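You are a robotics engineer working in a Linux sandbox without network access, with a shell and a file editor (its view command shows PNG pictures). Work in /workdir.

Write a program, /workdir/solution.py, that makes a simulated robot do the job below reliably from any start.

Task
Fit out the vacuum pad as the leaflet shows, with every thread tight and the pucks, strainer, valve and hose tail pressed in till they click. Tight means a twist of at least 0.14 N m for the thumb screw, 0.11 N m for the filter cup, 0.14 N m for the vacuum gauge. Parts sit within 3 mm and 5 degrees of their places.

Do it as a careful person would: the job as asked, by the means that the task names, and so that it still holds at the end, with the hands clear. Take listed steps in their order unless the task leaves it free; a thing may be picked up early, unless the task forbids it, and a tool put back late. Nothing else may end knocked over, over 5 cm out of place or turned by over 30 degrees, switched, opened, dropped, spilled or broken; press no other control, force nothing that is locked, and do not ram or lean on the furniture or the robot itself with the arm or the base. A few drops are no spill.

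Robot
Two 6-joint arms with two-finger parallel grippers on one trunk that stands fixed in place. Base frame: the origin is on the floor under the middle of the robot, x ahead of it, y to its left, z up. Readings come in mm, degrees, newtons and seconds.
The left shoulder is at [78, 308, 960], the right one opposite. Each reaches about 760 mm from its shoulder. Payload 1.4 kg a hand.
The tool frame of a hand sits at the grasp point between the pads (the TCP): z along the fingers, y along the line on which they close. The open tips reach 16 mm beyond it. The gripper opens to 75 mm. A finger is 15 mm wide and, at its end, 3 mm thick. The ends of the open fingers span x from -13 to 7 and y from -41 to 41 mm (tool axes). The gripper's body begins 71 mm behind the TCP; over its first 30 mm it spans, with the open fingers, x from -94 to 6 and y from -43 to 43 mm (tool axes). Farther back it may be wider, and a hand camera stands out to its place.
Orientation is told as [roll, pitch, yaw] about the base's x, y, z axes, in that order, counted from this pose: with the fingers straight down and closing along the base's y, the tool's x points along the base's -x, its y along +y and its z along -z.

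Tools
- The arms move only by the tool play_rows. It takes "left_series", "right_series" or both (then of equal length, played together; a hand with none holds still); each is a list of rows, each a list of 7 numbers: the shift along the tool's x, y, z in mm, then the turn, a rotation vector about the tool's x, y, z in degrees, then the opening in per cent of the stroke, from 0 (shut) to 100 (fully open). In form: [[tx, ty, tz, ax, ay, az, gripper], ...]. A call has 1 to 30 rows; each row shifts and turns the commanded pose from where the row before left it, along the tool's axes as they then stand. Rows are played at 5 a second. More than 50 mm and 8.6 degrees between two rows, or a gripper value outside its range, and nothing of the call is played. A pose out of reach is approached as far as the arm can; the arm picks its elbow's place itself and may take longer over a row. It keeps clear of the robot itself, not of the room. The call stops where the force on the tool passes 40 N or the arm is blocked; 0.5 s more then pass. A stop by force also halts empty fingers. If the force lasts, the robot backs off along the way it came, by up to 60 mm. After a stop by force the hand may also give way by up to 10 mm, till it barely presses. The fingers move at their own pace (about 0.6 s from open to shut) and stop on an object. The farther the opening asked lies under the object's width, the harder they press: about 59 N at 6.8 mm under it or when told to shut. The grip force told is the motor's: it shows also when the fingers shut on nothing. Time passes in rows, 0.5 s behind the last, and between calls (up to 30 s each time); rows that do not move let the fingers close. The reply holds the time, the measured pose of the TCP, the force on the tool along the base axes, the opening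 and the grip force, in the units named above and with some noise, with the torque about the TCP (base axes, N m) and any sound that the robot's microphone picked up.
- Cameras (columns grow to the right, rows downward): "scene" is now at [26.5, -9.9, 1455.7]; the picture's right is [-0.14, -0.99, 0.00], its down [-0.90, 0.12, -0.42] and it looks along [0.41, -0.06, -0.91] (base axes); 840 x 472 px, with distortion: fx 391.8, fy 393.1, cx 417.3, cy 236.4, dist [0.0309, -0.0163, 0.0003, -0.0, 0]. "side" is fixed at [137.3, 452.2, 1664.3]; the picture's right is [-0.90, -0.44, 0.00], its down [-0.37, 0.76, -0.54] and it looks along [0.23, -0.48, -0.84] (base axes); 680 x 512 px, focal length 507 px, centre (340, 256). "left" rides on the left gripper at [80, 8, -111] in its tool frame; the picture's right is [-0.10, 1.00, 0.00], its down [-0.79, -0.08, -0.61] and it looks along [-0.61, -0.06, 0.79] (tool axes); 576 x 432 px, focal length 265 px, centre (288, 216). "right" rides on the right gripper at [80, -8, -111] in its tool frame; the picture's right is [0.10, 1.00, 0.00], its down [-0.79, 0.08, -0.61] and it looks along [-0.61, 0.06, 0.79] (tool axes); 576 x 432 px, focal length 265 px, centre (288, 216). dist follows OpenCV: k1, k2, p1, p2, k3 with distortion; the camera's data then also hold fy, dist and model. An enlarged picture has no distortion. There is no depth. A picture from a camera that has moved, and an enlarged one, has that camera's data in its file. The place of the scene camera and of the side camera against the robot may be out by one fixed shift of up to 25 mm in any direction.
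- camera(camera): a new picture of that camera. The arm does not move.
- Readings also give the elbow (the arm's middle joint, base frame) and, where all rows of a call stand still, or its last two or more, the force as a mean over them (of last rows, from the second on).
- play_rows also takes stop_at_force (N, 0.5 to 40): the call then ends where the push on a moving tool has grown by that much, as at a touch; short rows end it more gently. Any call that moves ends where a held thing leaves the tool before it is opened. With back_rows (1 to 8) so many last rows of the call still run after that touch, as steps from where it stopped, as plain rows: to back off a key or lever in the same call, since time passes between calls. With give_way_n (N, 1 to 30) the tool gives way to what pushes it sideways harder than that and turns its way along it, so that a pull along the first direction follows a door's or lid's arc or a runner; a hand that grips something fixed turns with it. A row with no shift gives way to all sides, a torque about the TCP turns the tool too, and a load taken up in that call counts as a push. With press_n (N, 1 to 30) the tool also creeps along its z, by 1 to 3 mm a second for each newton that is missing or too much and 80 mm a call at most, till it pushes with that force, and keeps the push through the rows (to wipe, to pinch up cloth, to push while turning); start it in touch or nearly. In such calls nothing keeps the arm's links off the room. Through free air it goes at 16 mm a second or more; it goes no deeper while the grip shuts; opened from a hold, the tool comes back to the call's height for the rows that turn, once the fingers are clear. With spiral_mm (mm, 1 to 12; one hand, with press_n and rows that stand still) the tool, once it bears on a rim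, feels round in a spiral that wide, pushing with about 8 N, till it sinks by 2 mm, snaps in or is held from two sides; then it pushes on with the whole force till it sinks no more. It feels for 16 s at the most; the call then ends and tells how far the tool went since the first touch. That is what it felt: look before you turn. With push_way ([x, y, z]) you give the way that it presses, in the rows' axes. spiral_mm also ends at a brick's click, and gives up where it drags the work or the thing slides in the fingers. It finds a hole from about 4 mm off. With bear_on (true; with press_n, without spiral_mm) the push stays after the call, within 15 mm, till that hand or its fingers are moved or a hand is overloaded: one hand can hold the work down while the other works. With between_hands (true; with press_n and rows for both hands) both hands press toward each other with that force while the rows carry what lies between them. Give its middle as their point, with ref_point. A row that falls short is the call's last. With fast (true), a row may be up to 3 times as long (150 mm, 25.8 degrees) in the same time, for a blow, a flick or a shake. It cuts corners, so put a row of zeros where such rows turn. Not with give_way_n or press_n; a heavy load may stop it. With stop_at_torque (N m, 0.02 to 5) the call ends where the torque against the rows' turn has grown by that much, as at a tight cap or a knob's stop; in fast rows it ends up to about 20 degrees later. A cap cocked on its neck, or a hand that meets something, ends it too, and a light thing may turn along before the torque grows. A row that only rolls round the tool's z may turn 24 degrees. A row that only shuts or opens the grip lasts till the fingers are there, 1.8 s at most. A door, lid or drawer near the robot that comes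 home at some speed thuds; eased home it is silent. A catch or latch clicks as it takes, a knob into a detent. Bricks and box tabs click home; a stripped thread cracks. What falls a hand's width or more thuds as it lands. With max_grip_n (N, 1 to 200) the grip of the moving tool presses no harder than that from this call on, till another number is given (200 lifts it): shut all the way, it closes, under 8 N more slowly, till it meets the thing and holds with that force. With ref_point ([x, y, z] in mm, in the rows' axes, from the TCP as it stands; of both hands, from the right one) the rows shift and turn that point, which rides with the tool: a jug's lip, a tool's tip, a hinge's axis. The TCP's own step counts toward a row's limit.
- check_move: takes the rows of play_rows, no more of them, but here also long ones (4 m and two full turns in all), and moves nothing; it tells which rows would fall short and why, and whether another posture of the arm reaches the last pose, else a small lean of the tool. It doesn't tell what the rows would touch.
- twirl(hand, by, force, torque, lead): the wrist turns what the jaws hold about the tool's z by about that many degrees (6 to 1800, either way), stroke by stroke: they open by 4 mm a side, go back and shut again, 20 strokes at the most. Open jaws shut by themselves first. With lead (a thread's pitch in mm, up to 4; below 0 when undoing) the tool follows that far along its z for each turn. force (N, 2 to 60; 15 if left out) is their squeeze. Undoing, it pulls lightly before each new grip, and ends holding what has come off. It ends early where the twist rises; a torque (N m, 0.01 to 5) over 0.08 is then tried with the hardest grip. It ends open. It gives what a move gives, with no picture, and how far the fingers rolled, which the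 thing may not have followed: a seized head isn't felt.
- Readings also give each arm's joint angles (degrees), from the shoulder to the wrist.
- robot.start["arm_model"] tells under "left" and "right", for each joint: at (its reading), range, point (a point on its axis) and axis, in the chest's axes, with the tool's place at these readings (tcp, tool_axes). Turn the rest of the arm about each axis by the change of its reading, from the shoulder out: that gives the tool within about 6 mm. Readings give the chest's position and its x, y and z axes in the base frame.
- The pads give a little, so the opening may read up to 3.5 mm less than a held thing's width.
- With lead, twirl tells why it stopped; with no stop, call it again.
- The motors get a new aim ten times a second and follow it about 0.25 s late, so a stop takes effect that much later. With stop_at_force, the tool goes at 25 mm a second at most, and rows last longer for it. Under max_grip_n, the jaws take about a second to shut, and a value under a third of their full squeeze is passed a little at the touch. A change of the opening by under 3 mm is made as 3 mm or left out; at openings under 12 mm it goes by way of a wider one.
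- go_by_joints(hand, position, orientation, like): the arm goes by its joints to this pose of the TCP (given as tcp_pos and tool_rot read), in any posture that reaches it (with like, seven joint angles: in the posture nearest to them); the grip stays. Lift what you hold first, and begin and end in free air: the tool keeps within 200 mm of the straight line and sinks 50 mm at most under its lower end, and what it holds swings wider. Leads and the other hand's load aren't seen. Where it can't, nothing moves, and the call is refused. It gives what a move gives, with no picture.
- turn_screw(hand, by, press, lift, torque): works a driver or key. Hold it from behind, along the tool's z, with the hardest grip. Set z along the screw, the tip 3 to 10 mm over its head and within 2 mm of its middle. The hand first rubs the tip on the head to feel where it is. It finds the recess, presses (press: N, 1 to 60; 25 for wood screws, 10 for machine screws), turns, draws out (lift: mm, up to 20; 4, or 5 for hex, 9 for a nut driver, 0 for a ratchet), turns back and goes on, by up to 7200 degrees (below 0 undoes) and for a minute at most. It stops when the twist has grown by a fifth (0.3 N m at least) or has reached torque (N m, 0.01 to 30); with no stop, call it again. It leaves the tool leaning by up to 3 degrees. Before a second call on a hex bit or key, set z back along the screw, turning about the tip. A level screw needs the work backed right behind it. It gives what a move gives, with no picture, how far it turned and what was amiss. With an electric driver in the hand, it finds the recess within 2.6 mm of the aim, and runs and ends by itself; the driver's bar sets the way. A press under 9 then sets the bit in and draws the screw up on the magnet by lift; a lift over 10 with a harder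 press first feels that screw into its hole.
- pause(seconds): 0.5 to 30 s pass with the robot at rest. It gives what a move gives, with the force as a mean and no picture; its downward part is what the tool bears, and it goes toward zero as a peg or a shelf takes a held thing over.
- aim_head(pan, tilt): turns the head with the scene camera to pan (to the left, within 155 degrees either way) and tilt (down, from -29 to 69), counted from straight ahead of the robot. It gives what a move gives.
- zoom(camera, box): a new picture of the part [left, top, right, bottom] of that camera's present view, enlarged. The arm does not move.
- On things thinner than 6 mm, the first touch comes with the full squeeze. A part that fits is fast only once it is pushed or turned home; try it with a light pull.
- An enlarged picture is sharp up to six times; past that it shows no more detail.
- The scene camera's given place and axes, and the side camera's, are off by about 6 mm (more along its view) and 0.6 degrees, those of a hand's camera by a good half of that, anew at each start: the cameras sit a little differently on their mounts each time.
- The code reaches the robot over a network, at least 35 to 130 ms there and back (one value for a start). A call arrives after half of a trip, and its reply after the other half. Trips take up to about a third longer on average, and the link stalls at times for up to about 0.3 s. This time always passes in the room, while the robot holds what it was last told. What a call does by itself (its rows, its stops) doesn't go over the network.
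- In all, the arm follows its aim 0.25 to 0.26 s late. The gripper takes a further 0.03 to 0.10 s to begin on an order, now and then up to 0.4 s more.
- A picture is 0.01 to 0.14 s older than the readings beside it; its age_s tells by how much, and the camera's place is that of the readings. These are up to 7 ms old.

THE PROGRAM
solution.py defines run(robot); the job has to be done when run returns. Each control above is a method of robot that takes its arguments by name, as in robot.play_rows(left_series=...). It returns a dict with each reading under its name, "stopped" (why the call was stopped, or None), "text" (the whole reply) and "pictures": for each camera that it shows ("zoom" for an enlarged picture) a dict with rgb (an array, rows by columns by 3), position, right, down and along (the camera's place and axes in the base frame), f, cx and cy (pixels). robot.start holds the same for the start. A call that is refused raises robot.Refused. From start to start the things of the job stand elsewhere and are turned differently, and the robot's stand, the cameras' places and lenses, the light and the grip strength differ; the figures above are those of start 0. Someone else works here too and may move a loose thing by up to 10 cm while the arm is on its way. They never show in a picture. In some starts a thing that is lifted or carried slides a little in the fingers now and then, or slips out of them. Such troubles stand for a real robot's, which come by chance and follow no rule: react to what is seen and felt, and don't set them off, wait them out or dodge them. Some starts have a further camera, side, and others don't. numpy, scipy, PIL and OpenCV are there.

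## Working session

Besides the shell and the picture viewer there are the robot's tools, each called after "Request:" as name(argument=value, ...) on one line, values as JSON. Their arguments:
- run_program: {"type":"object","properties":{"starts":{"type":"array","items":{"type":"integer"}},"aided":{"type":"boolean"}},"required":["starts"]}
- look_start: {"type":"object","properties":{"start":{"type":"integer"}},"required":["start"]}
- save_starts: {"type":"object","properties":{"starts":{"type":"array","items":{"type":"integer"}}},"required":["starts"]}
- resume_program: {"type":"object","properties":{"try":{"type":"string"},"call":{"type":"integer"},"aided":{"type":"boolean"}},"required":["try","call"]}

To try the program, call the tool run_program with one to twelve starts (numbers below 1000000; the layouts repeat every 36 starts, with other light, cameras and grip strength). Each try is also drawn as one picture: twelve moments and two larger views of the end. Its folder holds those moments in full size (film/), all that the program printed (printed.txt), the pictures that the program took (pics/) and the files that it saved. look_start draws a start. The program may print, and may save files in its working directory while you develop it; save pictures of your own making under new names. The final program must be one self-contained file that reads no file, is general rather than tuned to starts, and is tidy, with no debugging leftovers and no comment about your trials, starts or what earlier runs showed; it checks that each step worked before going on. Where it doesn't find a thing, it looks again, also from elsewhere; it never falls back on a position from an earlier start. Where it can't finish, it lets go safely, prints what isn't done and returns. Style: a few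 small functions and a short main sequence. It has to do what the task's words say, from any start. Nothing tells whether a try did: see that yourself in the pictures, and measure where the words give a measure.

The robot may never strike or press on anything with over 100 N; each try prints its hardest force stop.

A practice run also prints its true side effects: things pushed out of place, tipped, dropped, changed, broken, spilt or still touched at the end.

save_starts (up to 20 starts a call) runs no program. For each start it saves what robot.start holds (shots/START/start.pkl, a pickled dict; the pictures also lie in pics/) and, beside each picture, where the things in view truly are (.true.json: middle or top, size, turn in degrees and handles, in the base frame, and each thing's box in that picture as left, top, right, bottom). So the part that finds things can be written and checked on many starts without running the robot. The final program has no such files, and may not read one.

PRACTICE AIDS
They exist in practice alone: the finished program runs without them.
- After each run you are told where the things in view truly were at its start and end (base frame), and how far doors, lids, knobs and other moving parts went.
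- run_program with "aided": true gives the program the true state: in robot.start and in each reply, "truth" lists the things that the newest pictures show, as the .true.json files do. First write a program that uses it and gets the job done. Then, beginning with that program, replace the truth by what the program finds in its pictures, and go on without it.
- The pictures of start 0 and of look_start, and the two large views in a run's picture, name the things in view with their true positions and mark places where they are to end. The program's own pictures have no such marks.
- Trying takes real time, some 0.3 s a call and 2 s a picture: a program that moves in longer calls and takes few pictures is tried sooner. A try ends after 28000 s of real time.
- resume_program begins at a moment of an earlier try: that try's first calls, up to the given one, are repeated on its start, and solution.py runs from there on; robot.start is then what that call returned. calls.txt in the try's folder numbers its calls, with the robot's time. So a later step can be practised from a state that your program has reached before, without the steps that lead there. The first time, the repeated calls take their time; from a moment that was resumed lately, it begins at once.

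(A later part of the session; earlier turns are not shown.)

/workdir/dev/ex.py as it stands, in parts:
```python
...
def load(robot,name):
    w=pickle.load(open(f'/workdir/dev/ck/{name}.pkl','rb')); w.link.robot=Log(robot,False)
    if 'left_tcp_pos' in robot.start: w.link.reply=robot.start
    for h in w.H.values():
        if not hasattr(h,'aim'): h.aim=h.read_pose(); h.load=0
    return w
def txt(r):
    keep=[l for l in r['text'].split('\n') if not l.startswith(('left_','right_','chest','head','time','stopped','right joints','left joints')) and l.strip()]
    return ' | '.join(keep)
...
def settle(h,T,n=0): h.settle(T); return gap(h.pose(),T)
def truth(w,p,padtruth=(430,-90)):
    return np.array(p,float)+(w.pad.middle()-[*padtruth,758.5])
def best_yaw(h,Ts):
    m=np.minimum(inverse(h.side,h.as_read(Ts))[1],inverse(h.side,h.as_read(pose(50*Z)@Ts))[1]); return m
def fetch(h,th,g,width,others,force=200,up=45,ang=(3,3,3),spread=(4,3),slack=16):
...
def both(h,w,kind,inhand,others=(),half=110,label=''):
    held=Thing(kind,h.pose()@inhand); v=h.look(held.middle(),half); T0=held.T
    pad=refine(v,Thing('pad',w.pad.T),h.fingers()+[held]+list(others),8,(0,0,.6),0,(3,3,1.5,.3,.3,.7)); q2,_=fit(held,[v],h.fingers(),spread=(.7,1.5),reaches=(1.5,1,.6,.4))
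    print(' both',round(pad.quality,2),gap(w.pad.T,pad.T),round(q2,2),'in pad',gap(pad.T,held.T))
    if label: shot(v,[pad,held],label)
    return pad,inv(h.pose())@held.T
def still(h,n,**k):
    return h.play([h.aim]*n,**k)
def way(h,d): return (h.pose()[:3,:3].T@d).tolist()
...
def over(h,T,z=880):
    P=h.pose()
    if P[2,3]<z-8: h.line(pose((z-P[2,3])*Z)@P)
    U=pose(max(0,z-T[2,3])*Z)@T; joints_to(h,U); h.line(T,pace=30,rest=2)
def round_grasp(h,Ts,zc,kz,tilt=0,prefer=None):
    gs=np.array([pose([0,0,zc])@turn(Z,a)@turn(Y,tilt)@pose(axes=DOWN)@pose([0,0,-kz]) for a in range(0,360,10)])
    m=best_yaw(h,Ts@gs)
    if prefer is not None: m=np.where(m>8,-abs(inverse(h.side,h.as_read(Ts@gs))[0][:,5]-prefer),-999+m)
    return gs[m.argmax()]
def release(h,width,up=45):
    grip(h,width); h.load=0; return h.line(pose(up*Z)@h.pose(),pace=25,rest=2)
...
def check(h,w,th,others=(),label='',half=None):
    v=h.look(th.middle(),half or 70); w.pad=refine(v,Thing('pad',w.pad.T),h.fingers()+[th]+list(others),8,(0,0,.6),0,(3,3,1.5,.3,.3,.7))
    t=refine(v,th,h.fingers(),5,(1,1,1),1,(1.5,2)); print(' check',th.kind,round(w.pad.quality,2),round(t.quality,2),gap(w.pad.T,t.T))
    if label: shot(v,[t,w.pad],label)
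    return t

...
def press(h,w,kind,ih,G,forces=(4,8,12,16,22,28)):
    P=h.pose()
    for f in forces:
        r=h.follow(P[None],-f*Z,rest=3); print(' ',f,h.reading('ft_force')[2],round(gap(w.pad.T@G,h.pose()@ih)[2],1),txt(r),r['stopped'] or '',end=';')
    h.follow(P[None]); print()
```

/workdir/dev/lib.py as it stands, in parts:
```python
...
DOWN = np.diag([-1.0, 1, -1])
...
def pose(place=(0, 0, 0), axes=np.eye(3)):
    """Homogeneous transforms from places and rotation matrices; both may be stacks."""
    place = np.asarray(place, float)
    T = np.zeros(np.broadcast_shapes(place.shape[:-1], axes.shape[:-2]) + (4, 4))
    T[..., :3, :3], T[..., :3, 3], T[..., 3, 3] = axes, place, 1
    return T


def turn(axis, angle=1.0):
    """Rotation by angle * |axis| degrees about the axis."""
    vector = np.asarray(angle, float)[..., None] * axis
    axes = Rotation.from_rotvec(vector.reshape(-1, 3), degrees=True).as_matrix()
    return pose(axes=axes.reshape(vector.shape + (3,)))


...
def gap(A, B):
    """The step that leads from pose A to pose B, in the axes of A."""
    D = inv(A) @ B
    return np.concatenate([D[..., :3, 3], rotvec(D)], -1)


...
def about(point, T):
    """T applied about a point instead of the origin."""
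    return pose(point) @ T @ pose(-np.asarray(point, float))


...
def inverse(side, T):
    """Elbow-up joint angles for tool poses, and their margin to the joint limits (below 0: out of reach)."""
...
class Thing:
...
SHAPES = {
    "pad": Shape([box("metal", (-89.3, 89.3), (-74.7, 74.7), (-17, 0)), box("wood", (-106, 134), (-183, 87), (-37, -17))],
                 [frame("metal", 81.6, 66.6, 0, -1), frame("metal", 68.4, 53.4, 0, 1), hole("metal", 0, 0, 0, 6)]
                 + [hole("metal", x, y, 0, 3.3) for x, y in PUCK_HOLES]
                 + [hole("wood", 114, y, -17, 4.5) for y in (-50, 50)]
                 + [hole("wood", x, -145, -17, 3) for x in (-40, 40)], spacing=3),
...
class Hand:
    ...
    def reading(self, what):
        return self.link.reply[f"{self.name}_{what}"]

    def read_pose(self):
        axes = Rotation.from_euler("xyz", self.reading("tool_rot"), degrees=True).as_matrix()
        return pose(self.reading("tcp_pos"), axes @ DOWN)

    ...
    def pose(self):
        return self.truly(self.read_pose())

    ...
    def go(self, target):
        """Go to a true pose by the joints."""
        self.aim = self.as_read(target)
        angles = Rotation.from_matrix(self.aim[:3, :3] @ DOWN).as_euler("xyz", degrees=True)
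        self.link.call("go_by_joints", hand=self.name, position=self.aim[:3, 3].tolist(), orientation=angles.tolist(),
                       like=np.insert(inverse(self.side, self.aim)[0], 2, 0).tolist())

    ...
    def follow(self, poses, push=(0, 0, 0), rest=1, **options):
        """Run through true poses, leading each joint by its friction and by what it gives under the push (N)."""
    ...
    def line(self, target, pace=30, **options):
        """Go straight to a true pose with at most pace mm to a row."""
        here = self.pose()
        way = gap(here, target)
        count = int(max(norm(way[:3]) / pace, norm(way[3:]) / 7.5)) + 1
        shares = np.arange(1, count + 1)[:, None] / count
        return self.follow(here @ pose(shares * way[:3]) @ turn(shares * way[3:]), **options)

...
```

```bash
cd /workdir; head -48 runs/024_start8/printed.txt | cut -c1-330
```

```text
seen manifold 0.69 [-0.15 -1.67  1.11] 0.6
 grip 35.8 held 0.67 [-0.19 -0.28 -0.13 -0.57  0.06  0.05] 
 both 0.59 [ 0.58 -0.99  0.17 -0.15 -0.1  -0.13] 0.63 in pad [   2.11 -125.4    -3.38    0.45   -0.21   -0.04]
[  -0.53 -107.19  -17.63    0.22   -0.2     0.09] [-1.5, -1.0, -4.3]
 check manifold 0.61 0.67 [   0.13 -110.26  -17.47    0.26   -0.14   -0.11]
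seen screw 0.68 [-0.3  -0.97 -1.28] 0.2
 grip 20.7 held 0.69 [-0.07  0.07  0.63  0.15  0.35  0.03] 
 both 0.66 [-0.16  0.82 -0.92 -0.08 -0.09  0.17] 0.72 in pad [ -41.21 -145.66   13.21   -0.17    0.13  139.71]
  peck [ 1.29  0.99 13.79] [ 0.96  1.22  3.41  0.21 -0.33 -0.06] [-0.2, 0.8, 5.7]
  8 21.3 0.02 -0.1 3.0  ;  8 21.3 0.03 -0.5 1.3  ;  8 21.3 0.03 -0.3 1.6  ;  8 21.3 0.06 -0.1 1.3  ; check screw 0.53 0.75 [ -41.18 -144.24   -9.64   -0.56    0.13  140.7 ]
  8 21.0 0.03 -0.1 0.7  ;  8 21.3 0.04 -0.3 -0.6  ;  8 21.3 0.05 -0.2 0.5  ;  8 21.3 -0.01 -0.1 0.6  ; check screw 0.52 0.73 [ -40.75 -144.81   -9.78    0.43   -0.39  139.05]
  8 21.0 0.04 -0.3 0.5  ;  8 21.0 0.0 -0.1 2.0  ;  8 21.3 0.02 -0.1 2.2  ;  8 21.3 0.08 -0.4 -0.3  ; check screw 0.54 0.71 [ -40.49 -145.13  -10.44    0.56   -0.6   139.05]
  8 21.3 0.1 -0.4 0.0  ;  12 21.3 0.08 -0.6 -0.8  ;  16 0.0 0.0 -61.2 -0.1  stopped in row 9 (right hand): the held thing left the tool; the commanded pose is now the measured one;  22 20.7 0.1 -0.8 -0.6  ; check screw 0.52 0.72 [ -40.57 -145.1   -10.54    0.57   -0.57  139.98]

seen cartridge 0.64 [-1.03 -1.07 -1.13] 0.4
 grip 17.1 held 0.87 [ 0.12 -0.02  0.03  0.01 -1.09 -0.02] 
 both 0.76 [ 0.62 -1.8  -0.42  0.02  0.   -0.29] 0.81 in pad [ -29.23 -106.81   34.98    0.3    -0.54   30.19]
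  peck [-0.33  0.33 12.99] [-0.12  0.78 -1.54 -0.03  0.22  0.19] [-0.9, 0.0, 3.5]
  4 3.4 -1.6  ;  8 6.7 -2.0  ;
 check cartridge 0.65 0.74 [ -27.87 -109.71   12.3     0.6    -1.79   30.18]
seen cup 0.38 [-0.12  1.83 -0.95] 0.5
 grip 35.3 held 0.84 [-0.81 -0.31  0.69 -0.38  0.93  0.17] 
 both 0.59 [ 0.45  1.59 -0.5   0.16  0.04  0.27] 0.77 in pad [ -29.42 -110.2    48.85    0.      0.13  119.43]
  peck [ 0.04  0.99 29.77] [ 0.51  5.83  5.74  1.41  0.15 -0.09] [-1.0, 0.7, 9.2]
  6 35.0 0.05 -0.1 -4.2  ;  6 34.7 0.02 0.2 -2.7  ;  6 35.6 0.07 -0.3 0.0  ;  6 35.6 0.06 -0.3 -0.0  ; check cup 0.51 0.16 [ -27.34 -111.03   10.34   -0.29    0.5   119.16]
  6 35.0 0.07 -0.4 1.2  ;  6 35.3 0.04 -0.3 0.3  ;  6 35.3 0.14 -0.6 -3.1  ;  6 34.7 0.05 -0.1 -4.8  ; check cup 0.51 0.16 [ -27.12 -110.99    8.61    0.39    0.31  119.31]

 check cup 0.6 0.17 [ -28.12 -110.07    6.33   -0.64   -0.03  119.21]
seen gauge 0.6 [ 1.53 -0.95  1.38] 0.9
 grip 40.9 held 0.83 [0.21 0.34 1.64 0.94 0.1  0.05] 
 both 0.67 [-0.35  0.13 -0.67 -0.03  0.17  0.13] 0.75 in pad [  19.55 -109.43   28.12   -0.27    0.09   79.78]
  peck [-0.06  0.77 11.71] [-0.54  0.65 10.69 -0.18  0.33  0.18] [-0.6, 1.5, 10.7]
  peck [-0.   -0.57 13.63] [-0.21  0.44 10.71  0.14 -0.06  0.09] [0.3, 1.4, 10.5]
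  peck [ 0.46  0.84 13.03] [-0.51  1.5  10.64  0.11  0.42 -0.11] [-0.1, 1.0, 10.4]
  peck [-0.32  0.02 14.26] [-0.85  1.74 10.72  0.13 -0.06 -0.01] [-0.6, 1.5, 8.7]
  peck [-1.39  1.56 12.73] [-0.13  2.13 10.93  0.07  0.01 -0.01] [-0.2, -0.3, 8.3]
  peck [ 0.25 -0.08 15.07] [-0.06  1.96 10.83  0.08  0.15  0.09] [0.6, 1.8, 10.0]
  peck [ 0.63 -0.61 11.81] [ 0.24 -0.17 10.71  0.15  0.07 -0.11] [-0.2, 1.3, 8.3]
  peck [ 0.57 -3.13 13.88] [-0.95 -0.92 10.63  0.08  0.02 -0.01] [-0.6, 0.3, 8.8]
  peck [ 0.55 -1.01 13.54] [ 0.18  0.66 10.8   0.22  0.13 -0.11] [-0.7, 1.2, 8.0]
  peck [-1.11  1.65 12.78] [-1.38  1.24 10.45 -0.08 -0.11 -0.12] [-1.6, -1.4, 6.5]
  peck [ 1.1  -0.89 14.91] [-0.45  1.51 10.65 -0.07  0.02 -0.02] [-0.9, 0.7, 10.4]
  peck [ 0.14 -0.92 12.93] [-0.11 -0.23 10.55 -0.06  0.15 -0.32] [-0.9, -0.4, 9.6]
  peck [-1.35  1.95 12.15] [-1.01  1.64 10.36 -0.05  0.29 -0.22] [-2.0, -1.1, 8.3]
  peck [-0.38 -3.61 12.11] [-0.08 -2.38 10.62  0.07  0.01 -0.31] [-0.9, 0.3, 8.0]
  peck [ 1.7  -1.94 12.74] [ 0.5  -1.49 10.74  0.02  0.23 -0.01] [0.1, 1.4, 9.7]
  6 41.2 0.07 0.1 1.2  ;  6 41.2 0.06 0.2 -0.6  ;  6 41.7 0.06 -0.2 -0.5  ;  6 41.2 0.03 -0.2 0.0  ; check gauge 0.46 0.61 [  16.49 -115.84   11.42   -0.5     0.16   78.08]
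  6 41.7 0.06 0.3 -0.3  ;  6 41.4 0.02 -0.0 -0.8  ;  6 41.7 0.03 -0.1 -6.5  ;  6 41.2 0.09 -0.1 -6.2  ; check gauge 0.46 0.6 [  16.52 -115.4    10.44   -0.45    0.23   79.3 ]
```

View /workdir/pics/m.png

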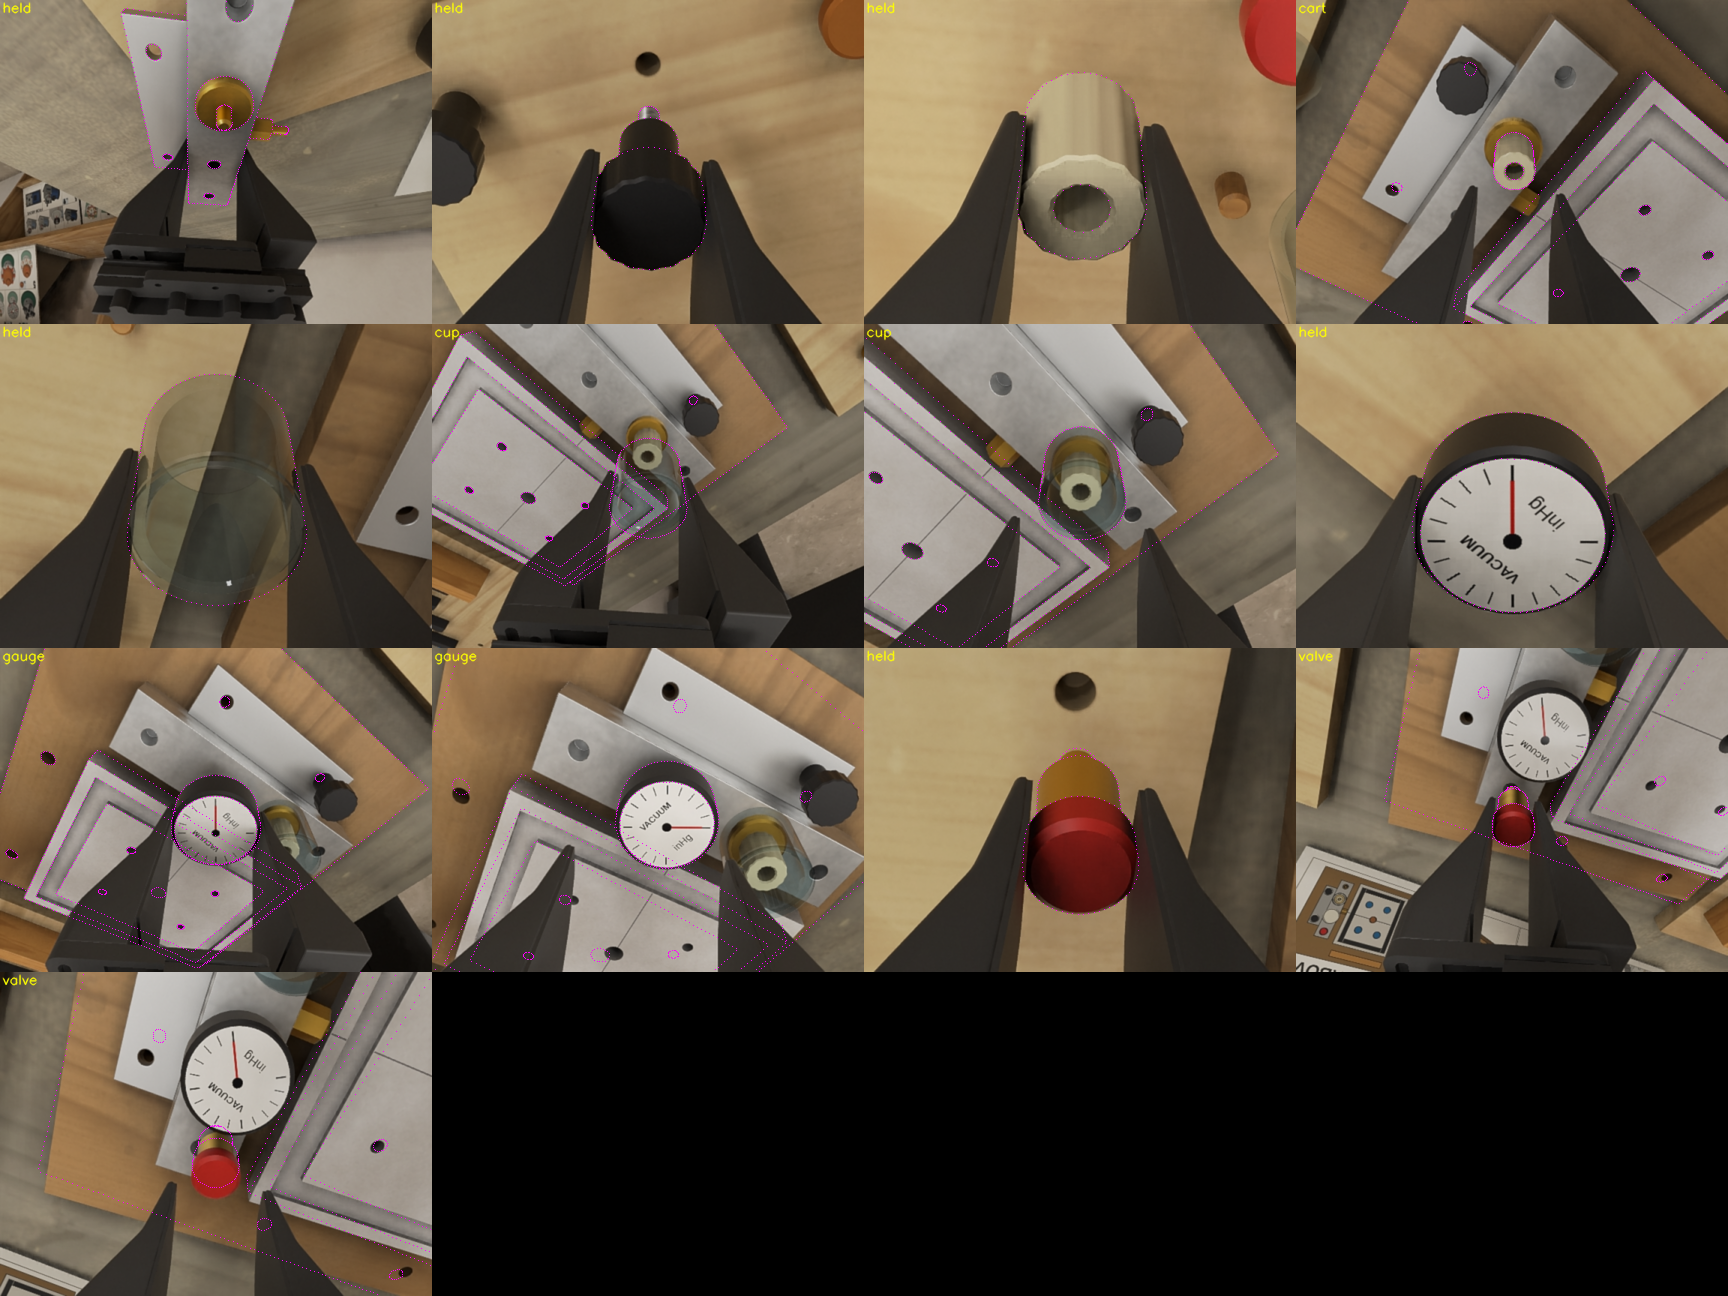

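```bash
cd /workdir; cat >> dev/ex.py <<'E'
def lay(h,w,kind,ih,goal,O,label):
    # goal frame: strip x along, +y is the outer wall
    L=SHAPES[kind].corners[:,0].max()
    opts=[turn(Z,a) for a in (0,180)]; S=opts[int(np.argmax([best_yaw(h,w.pad.T@goal@s@inv(ih)) for s in opts]))]
    def at(x,y,z,roll,pitch):
        c=[L,6,-6.5]; return w.pad.T@goal@pose([x,y,z])@about(c,turn(Y,pitch)@turn(X,-roll))@S@inv(ih)
    def rep(tag): print('  ',tag,gap(w.pad.T@goal,h.pose()@ih@inv(S)),h.reading('ft_force'))
    over(h,at(-4,-3,20,12,2.5)); w.pad,ih=both(h,w,kind,ih,O,100,label); ex,ey=(w.pad.T@goal)[:3,:2].T
    h.settle(at(-4,-3,8,12,2.5)); rep('above')
    h.line(at(-4,-3,2,12,2.5),2); rep('in')
    h.line(at(1,-3,2,12,2.5),1.5,push=1.5*ex,rest=2); rep('end')
    h.follow(np.array([at(1,-3,2,12,p) for p in (2,1.5,1,.5,0)]),push=1.5*ex-Z,rest=1); rep('flat')
    h.line(at(.5,1,2,12,0),1.5,push=.7*ex+1.5*ey-Z,rest=2); rep('wall')
    h.follow(np.array([at(.5,1,2-k/4,12-1.5*k,0) for k in range(9)]),push=1.5*ey-2*Z,rest=2); rep('rolled')
    h.line(at(0,.5,0,0,0),push=-5*Z,rest=2); rep('pressed'); h.line(h.pose()); release(h,20)
    return check(h,w,Thing(kind,w.pad.T@goal),O,label,100)
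E
cat > solution.py <<'E'
import sys; sys.path.insert(0,'/workdir/dev')
from ex import *
@safe
def run(robot):
    w=load(robot,'s8'); h=w.H['left']; O=[]; rng=np.random.default_rng(0)
    t=Thing('puck',pose([*truth(w,[351,319,0])[:2],w.z0+9])); g=round_grasp(h,t.T,4.5,12.5,prefer=0); ih=fetch(h,t,g,20,[],ang=(1,1,0),spread=(3,3,1,.5,.5,.1))
    goal=pose([-38,27,0]); Ts=np.array([goal@turn(Z,a)@inv(ih) for a in range(0,360,10)]); G=goal@turn(Z,10*np.argmin(abs(inverse(h.side,w.pad.T@Ts)[0][:,5])))
    at=lambda x,y,z: w.pad.T@G@pose([x,y,z])@inv(ih); e=lambda: gap(w.pad.T@G,h.pose()@ih)[:3]
    over(h,at(0,0,20)); w.pad,ih=both(h,w,'puck',ih,O,70,'puck')
    for n in range(20):
        o=rng.uniform(-1.5,1.5,2)*(n>2); h.settle(at(*o,11.5),.8); a=e(); h.line(at(*o,4.5),1.8,rest=1); print(o,a,e(),h.reading('ft_force')[2])
    for o in ([2.5,0],[0,-2.5],[-2,2]):
        h.line(at(*o,22)); h.go(at(*o,20)); h.settle(at(*o,11)); t0=w.link.reply['time']; r=still(h,3,press_n=3,spiral_mm=4,push_way=way(h,-Z)); print(e(),r['time']-t0,txt(r),r['stopped']); h.aim=h.read_pose()
    press(h,w,'puck',ih,G); release(h,28); O.append(check(h,w,Thing('puck',w.pad.T@G),O,'puck'))
    for kind,xy,goal in (('long strip',(460,236),pose([0,60,1.5])),('long strip',(429,278),pose([0,-60,1.5])@turn(Z,180)),('short strip',(460,192),pose([-75,0,1.5])@turn(Z,90))):
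        t=Thing(kind,pose([*truth(w,[*xy,0])[:2],w.z0+24.5])); gs=np.array([pose([0,0,3])@turn(Z,a)@turn(Y,b)@pose(axes=DOWN)@pose([0,0,-12.5]) for a in (0,180) for b in (0,)])
        ih=fetch(h,t,gs[best_yaw(h,t.T@gs).argmax()],12,[],ang=(1,1,2),spread=(3,3,1,.5,.5,3),slack=14)
        O.append(lay(h,w,kind,ih,goal,O,'strip'))
    t=Thing('fence',pose([*truth(w,[460,100,0])[:2],w.z0+18])); gs=np.array([pose([0,0,28])@turn(Z,a)@pose(axes=DOWN)@pose([0,0,-6]) for a in (0,180)])
    ih=fetch(h,t,gs[best_yaw(h,t.T@gs).argmax()],16,[],ang=(1,1,2),spread=(3,3,1,.5,.5,3))
    print([best_yaw(h,w.pad.T@pose([114,0,-17])@turn(Z,a)@inv(ih)) for a in (90,270)])
    h.line(t.T@inv(ih)@pose([0,0,-13])); release(h,30)
    T=w.pad.T@pose([-85.5,-20,-3.5])@turn(Z,90)@pose(axes=DOWN)@pose([0,0,-16]); 
    if best_yaw(h,T)<5: T=T@turn(Z,180)
    print(best_yaw(h,T))
E
```

```text
(no output)
```

Request:
resume_program(try="014_start8", call=67)

```text
start 8: the program ran to its end; ended at 316 s after 178 calls; force stops 0; side effects: vp seal0 is still touched; picture: runs/025_start8/film.png
truly, at the start (base frame, mm): vacuum pad middle [430.0, -90.0, 758.0], turned -90.0 degrees; long seal strip middle [429.0, 278.0, 764.0], turned -91.0 degrees; long seal strip middle [460.0, 236.0, 764.0], turned -90.0 degrees; short seal strip middle [460.0, 192.0, 764.0], turned -90.0 degrees; short seal strip middle [460.0, 148.0, 764.0], turned -90.0 degrees; wooden fence middle [460.0, 100.0, 770.0], turned 0.0 degrees; manifold block middle [509.0, -434.0, 778.0], turned -122.0 degrees; filter cartridge middle [382.0, -326.0, 770.0], turned -160.0 degrees; thumb screw middle [320.0, -400.0, 767.0], turned -90.0 degrees; thumb screw middle [320.0, -455.0, 767.0], turned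 -90.0 degrees; bronze strainer middle [320.0, -345.0, 758.0], turned -90.0 degrees; support puck middle [351.0, 319.0, 748.0], turned -167.0 degrees; support puck middle [398.0, 368.0, 748.0], turned -178.0 degrees; support puck middle [276.0, 77.0, 750.0], turned 90.0 degrees; support puck middle [253.0, 189.0, 748.0], turned 16.0 degrees; filter cup middle [428.0, -261.0, 778.0], turned 77.0 degrees
truly, at the end (base frame, mm): vacuum pad middle [430.0, -90.0, 758.0], turned -90.0 degrees; long seal strip middle [429.0, 277.0, 864.0], turned -91.0 degrees; long seal strip middle [416.0, 18.0, 779.0], turned -90.0 degrees; short seal strip middle [460.0, 192.0, 764.0], turned -90.0 degrees; short seal strip middle [460.0, 148.0, 764.0], turned -90.0 degrees; wooden fence middle [460.0, 100.0, 770.0], turned 0.0 degrees; manifold block middle [509.0, -434.0, 778.0], turned -122.0 degrees; filter cartridge middle [382.0, -326.0, 770.0], turned -160.0 degrees; thumb screw middle [320.0, -400.0, 767.0], turned -90.0 degrees; thumb screw middle [320.0, -455.0, 767.0], turned -90.0 degrees; bronze strainer middle [320.0, -345.0, 758.0], turned -90.0 degrees; support puck middle [351.0, 315.0, 748.0], turned -168.0 degrees; support puck middle [398.0, 368.0, 748.0], turned -178.0 degrees; support puck middle [276.0, 77.0, 750.0], turned 90.0 degrees; support puck middle [253.0, 189.0, 748.0], turned 16.0 degrees; filter cup middle [428.0, -261.0, 778.0], turned 77.0 degrees
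.08  3.31] 0.4
[0.13 1.31] [ 0.14  1.26 10.71] [-1.34  0.66  1.32] 1.0
[ 0.95 -1.49] [ 1.62 -1.42 11.39] [-1.66 -1.45  0.9 ] -0.4
[ 1.07 -1.4 ] [ 1.09 -1.08 10.9 ] [ 2.19 -0.52  5.78] 0.5
[ 0.69 -0.97] [ 2.07 -0.84 13.28] [-1.14 -1.09  2.11] 0.7
[1.09 0.12] [ 0.53 -0.09 12.11] [ 0.51 -0.53  4.09] 0.6
[-0.6  -0.23] [-0.46  0.43 11.81] [-3.06 -1.29  1.21] 0.0
[-1.42 -1.13] [-1.86 -0.97 11.32] [-2.78 -1.    3.21] 0.0
[0.51 0.44] [-0.09  0.41  8.42] [-3.1   0.11  1.33] 0.4
[ 0.35 -0.35] [ 6.1  -0.12 19.65] [-3.06 -1.19  1.23] 0.7
[1.49 1.44] [ 2.83  1.62 13.29] [-0.4  -0.01  2.89] 1.3
[0.56 0.45] [ 0.71  0.57 12.01] [-2.47 -0.86  2.52] 0.6
[ 0.57 -0.33] [-0.71  0.63  9.81] [ 1.21 -0.79  4.46] 1.3
[-1.09  0.66] [ 0.56  0.55 13.4 ] [-3.12 -0.22  3.62] 1.0
[ 0.08 -0.57] [ 0.7  -0.31 10.9 ] [-0.33 -0.65  5.3 ] 0.7
[-0.04  1.17] [ 0.49  1.18 11.51] [-3.49  0.11  2.03] 0.8
[ 1.3  -0.43] [ 2.47 -0.66 13.29] [ 0.45 -0.36  4.19] 1.0
[ 2.25  1.45 -6.22] 18.19999999999999 the left tool went since the first touch: [0.3, 0.0, 0.1] None
[ 5.84 -0.25 -6.23] 19.19999999999999 the left tool went since the first touch: [0.2, -0.1, -0.1] None
[-0.07  1.07 -6.36] 18.599999999999994 the left tool went since the first touch: [0.3, -0.1, 0.0] None
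  4 7.8 -7.3  ;  8 12.0 -8.1  ;  12 15.9 -8.9  ;  16 18.6 -9.3  ;  22 22.5 -10.3  ;  28 27.2 -11.7  ;
 check puck 0.7 0.08 [-30.95  26.51  -1.59   0.66   0.87 -49.41]
seen long strip 0.72 [-2.29 -0.62 -0.01] 0.9
 grip 10.4 held 0.91 [-0.37  0.17 -2.36  0.41 -1.99  0.35] 
 both 0.72 [ 0.17 -0.63 -0.95  0.11  0.07 -0.02] 0.83 in pad [ -5.11  59.52  26.06 -11.88   2.2    0.27]
   above [ -4.01  -1.69  11.75 -12.     2.49   0.31] [-2.4, 1.1, 0.4]
   in [ -3.9   -1.83   7.03 -11.99   2.39   0.3 ] [-2.5, 0.8, 0.5]
   end [  0.51  -1.48   7.97 -11.7    2.41   0.38] [-4.9, 0.3, 0.3]
   flat [  0.37  -0.97   5.27 -12.24   0.69   0.02] [0.6, -0.7, 2.6]
   wall [  0.77   2.18   3.85 -11.87  -0.02  -0.49] [0.9, -1.7, 0.8]
   rolled [-1.01  2.94  0.88  0.45  0.15 -0.09] [-3.1, 1.7, 1.7]
   pressed [-0.68  0.56  0.42  0.16  0.02  0.02] [-2.1, 1.3, 6.0]
 check long strip 0.69 0.89 [-0.41 60.43  1.05  5.39 -0.91  0.28]
seen long strip 0.71 [ 0.36  0.48 -0.18] 0.5
 grip 10.4 held 0.95 [-0.21  0.1  -2.32  0.33 -2.21  0.4 ] 
refused go_by_joints it found no way there; nothing moved
ERR Refused('it found no way there; nothing moved') [('solution.py', 18, 'run'), ('ex.py', 174, 'lay'), ('ex.py', 104, 'over'), ('ex.py', 33, 'joints_to'), ('lib.py', 669, 'go')]
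```

```bash
cd /workdir; head -c 1500 runs/025_start8/printed.txt
```

```text
seen puck 0.85 [-2.95  3.15  1.29] 0.9
 grip 0.0 held 0.29 [ 0.07 -0.08  0.01  0.26  0.01  0.01] 
 both 0.74 [ 0.31  1.64 -0.66  0.08 -0.03  0.07] 0.07 in pad [-39.39  25.05  19.29  -0.21  -0.08 -50.17]
[ 0. -0.] [-0.59  0.67 10.52] [-2.08 -0.62  4.42] 0.1
[-0. -0.] [ 0.88 -0.16 11.29] [ 0.6  -0.18  5.59] 1.3
[0. 0.] [ 0.98  0.48 13.  ] [-1.97 -0.72  3.91] 0.2
[0.32 0.69] [ 1.17  1.06 15.02] [-1.45  0.08  3.31] 0.4
[0.13 1.31] [ 0.14  1.26 10.71] [-1.34  0.66  1.32] 1.0
[ 0.95 -1.49] [ 1.62 -1.42 11.39] [-1.66 -1.45  0.9 ] -0.4
[ 1.07 -1.4 ] [ 1.09 -1.08 10.9 ] [ 2.19 -0.52  5.78] 0.5
[ 0.69 -0.97] [ 2.07 -0.84 13.28] [-1.14 -1.09  2.11] 0.7
[1.09 0.12] [ 0.53 -0.09 12.11] [ 0.51 -0.53  4.09] 0.6
[-0.6  -0.23] [-0.46  0.43 11.81] [-3.06 -1.29  1.21] 0.0
[-1.42 -1.13] [-1.86 -0.97 11.32] [-2.78 -1.    3.21] 0.0
[0.51 0.44] [-0.09  0.41  8.42] [-3.1   0.11  1.33] 0.4
[ 0.35 -0.35] [ 6.1  -0.12 19.65] [-3.06 -1.19  1.23] 0.7
[1.49 1.44] [ 2.83  1.62 13.29] [-0.4  -0.01  2.89] 1.3
[0.56 0.45] [ 0.71  0.57 12.01] [-2.47 -0.86  2.52] 0.6
[ 0.57 -0.33] [-0.71  0.63  9.81] [ 1.21 -0.79  4.46] 1.3
[-1.09  0.66] [ 0.56  0.55 13.4 ] [-3.12 -0.22  3.62] 1.0
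[ 0.08 -0.57] [ 0.7  -0.31 10.9 ] [-0.33 -0.65  5.3 ] 0.7
[-0.04  1.17] [ 0.49  1.18 11.51] [-3.49  0.11  2.03] 0.8
[ 1.3  -0.43] [ 2.47 -0.66 13.29] [ 0.45 -0.36  4.19] 1.0
[ 2.25  1.45 -6.22] 18.19999999999999 the left tool went since the first touch: [0.3, 0.0, 0.1] None
[ 5.84 -0.25 -6.23] 19.19999999999999 the left tool went sinc
```

```bash
cd /workdir && ls && ls src dev runs | head -120 && wc -l src/*.py dev/*.py
```

```text
build.py
dev
lst.py
mont.py
pics
runs
shots
solution.py
src
start0
dev:
__pycache__
cal.pkl
cal2.pkl
cal_1.0.pkl
cal_1.0.pkl2
cal_2.2.pkl
cal_2.2.pkl2
ck
dbg.py
dims.py
ex.py
kin.py
lib.py
sv0.pkl
sv1.pkl
sv10.pkl
sv11.pkl
sv2.pkl
sv3.pkl
sv4.pkl
sv5.pkl
sv6.pkl
sv7.pkl
sv8.pkl
sv9.pkl
t1.py
t10.py
t2.py
t3.py
t4.py
t5.py
t6.py
t7.py
t8.py
t9.py
truth.txt
u1.py
u2.py
u3.py
u4.py
u5.py
u6.py
u7.py
u8.py
u9.py
v1.py
v2.py
v3.py
v4.py
vis.py

runs:
001_start0
003_start0
004_start8
005_start4
005_start5
005_start8
006_start8
007_start8
008_start0
008_start1
008_start10
008_start11
008_start2
008_start3
008_start4
008_start5
008_start6
008_start7
008_start8
008_start9
010_start12
010_start13
010_start14
010_start15
010_start16
010_start17
010_start18
010_start19
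011_start7
012_start7
013_start7
014_start8
015_start8
016_start8
017_start8
018_start8
019_start3
019_start8
020_start3
020_start8
021_start8
022_start8
023_start8
024_start8
025_start8

src:
a_geometry.py
b_shapes.py
c_vision.py
d_survey.py
e_arm.py
f_plan.py
   104 src/a_geometry.py
   141 src/b_shapes.py
   199 src/c_vision.py
   121 src/d_survey.py
   157 src/e_arm.py
    53 src/f_plan.py
    33 dev/dbg.py
    40 dev/dims.py
   182 dev/ex.py
    42 dev/kin.py
   775 dev/lib.py
    27 dev/t1.py
    13 dev/t10.py
    41 dev/t2.py
    30 dev/t3.py
    36 dev/t4.py
    21 dev/t5.py
     8 dev/t6.py
    29 dev/t7.py
    11 dev/t8.py
    20 dev/t9.py
    11 dev/u1.py
    26 dev/u2.py
    33 dev/u3.py
    23 dev/u4.py
    11 dev/u5.py
    24 dev/u6.py
    27 dev/u7.py
     7 dev/u8.py
    33 dev/u9.py
     6 dev/v1.py
    22 dev/v2.py
    27 dev/v3.py
    18 dev/v4.py
    36 dev/vis.py
  2387 total
```

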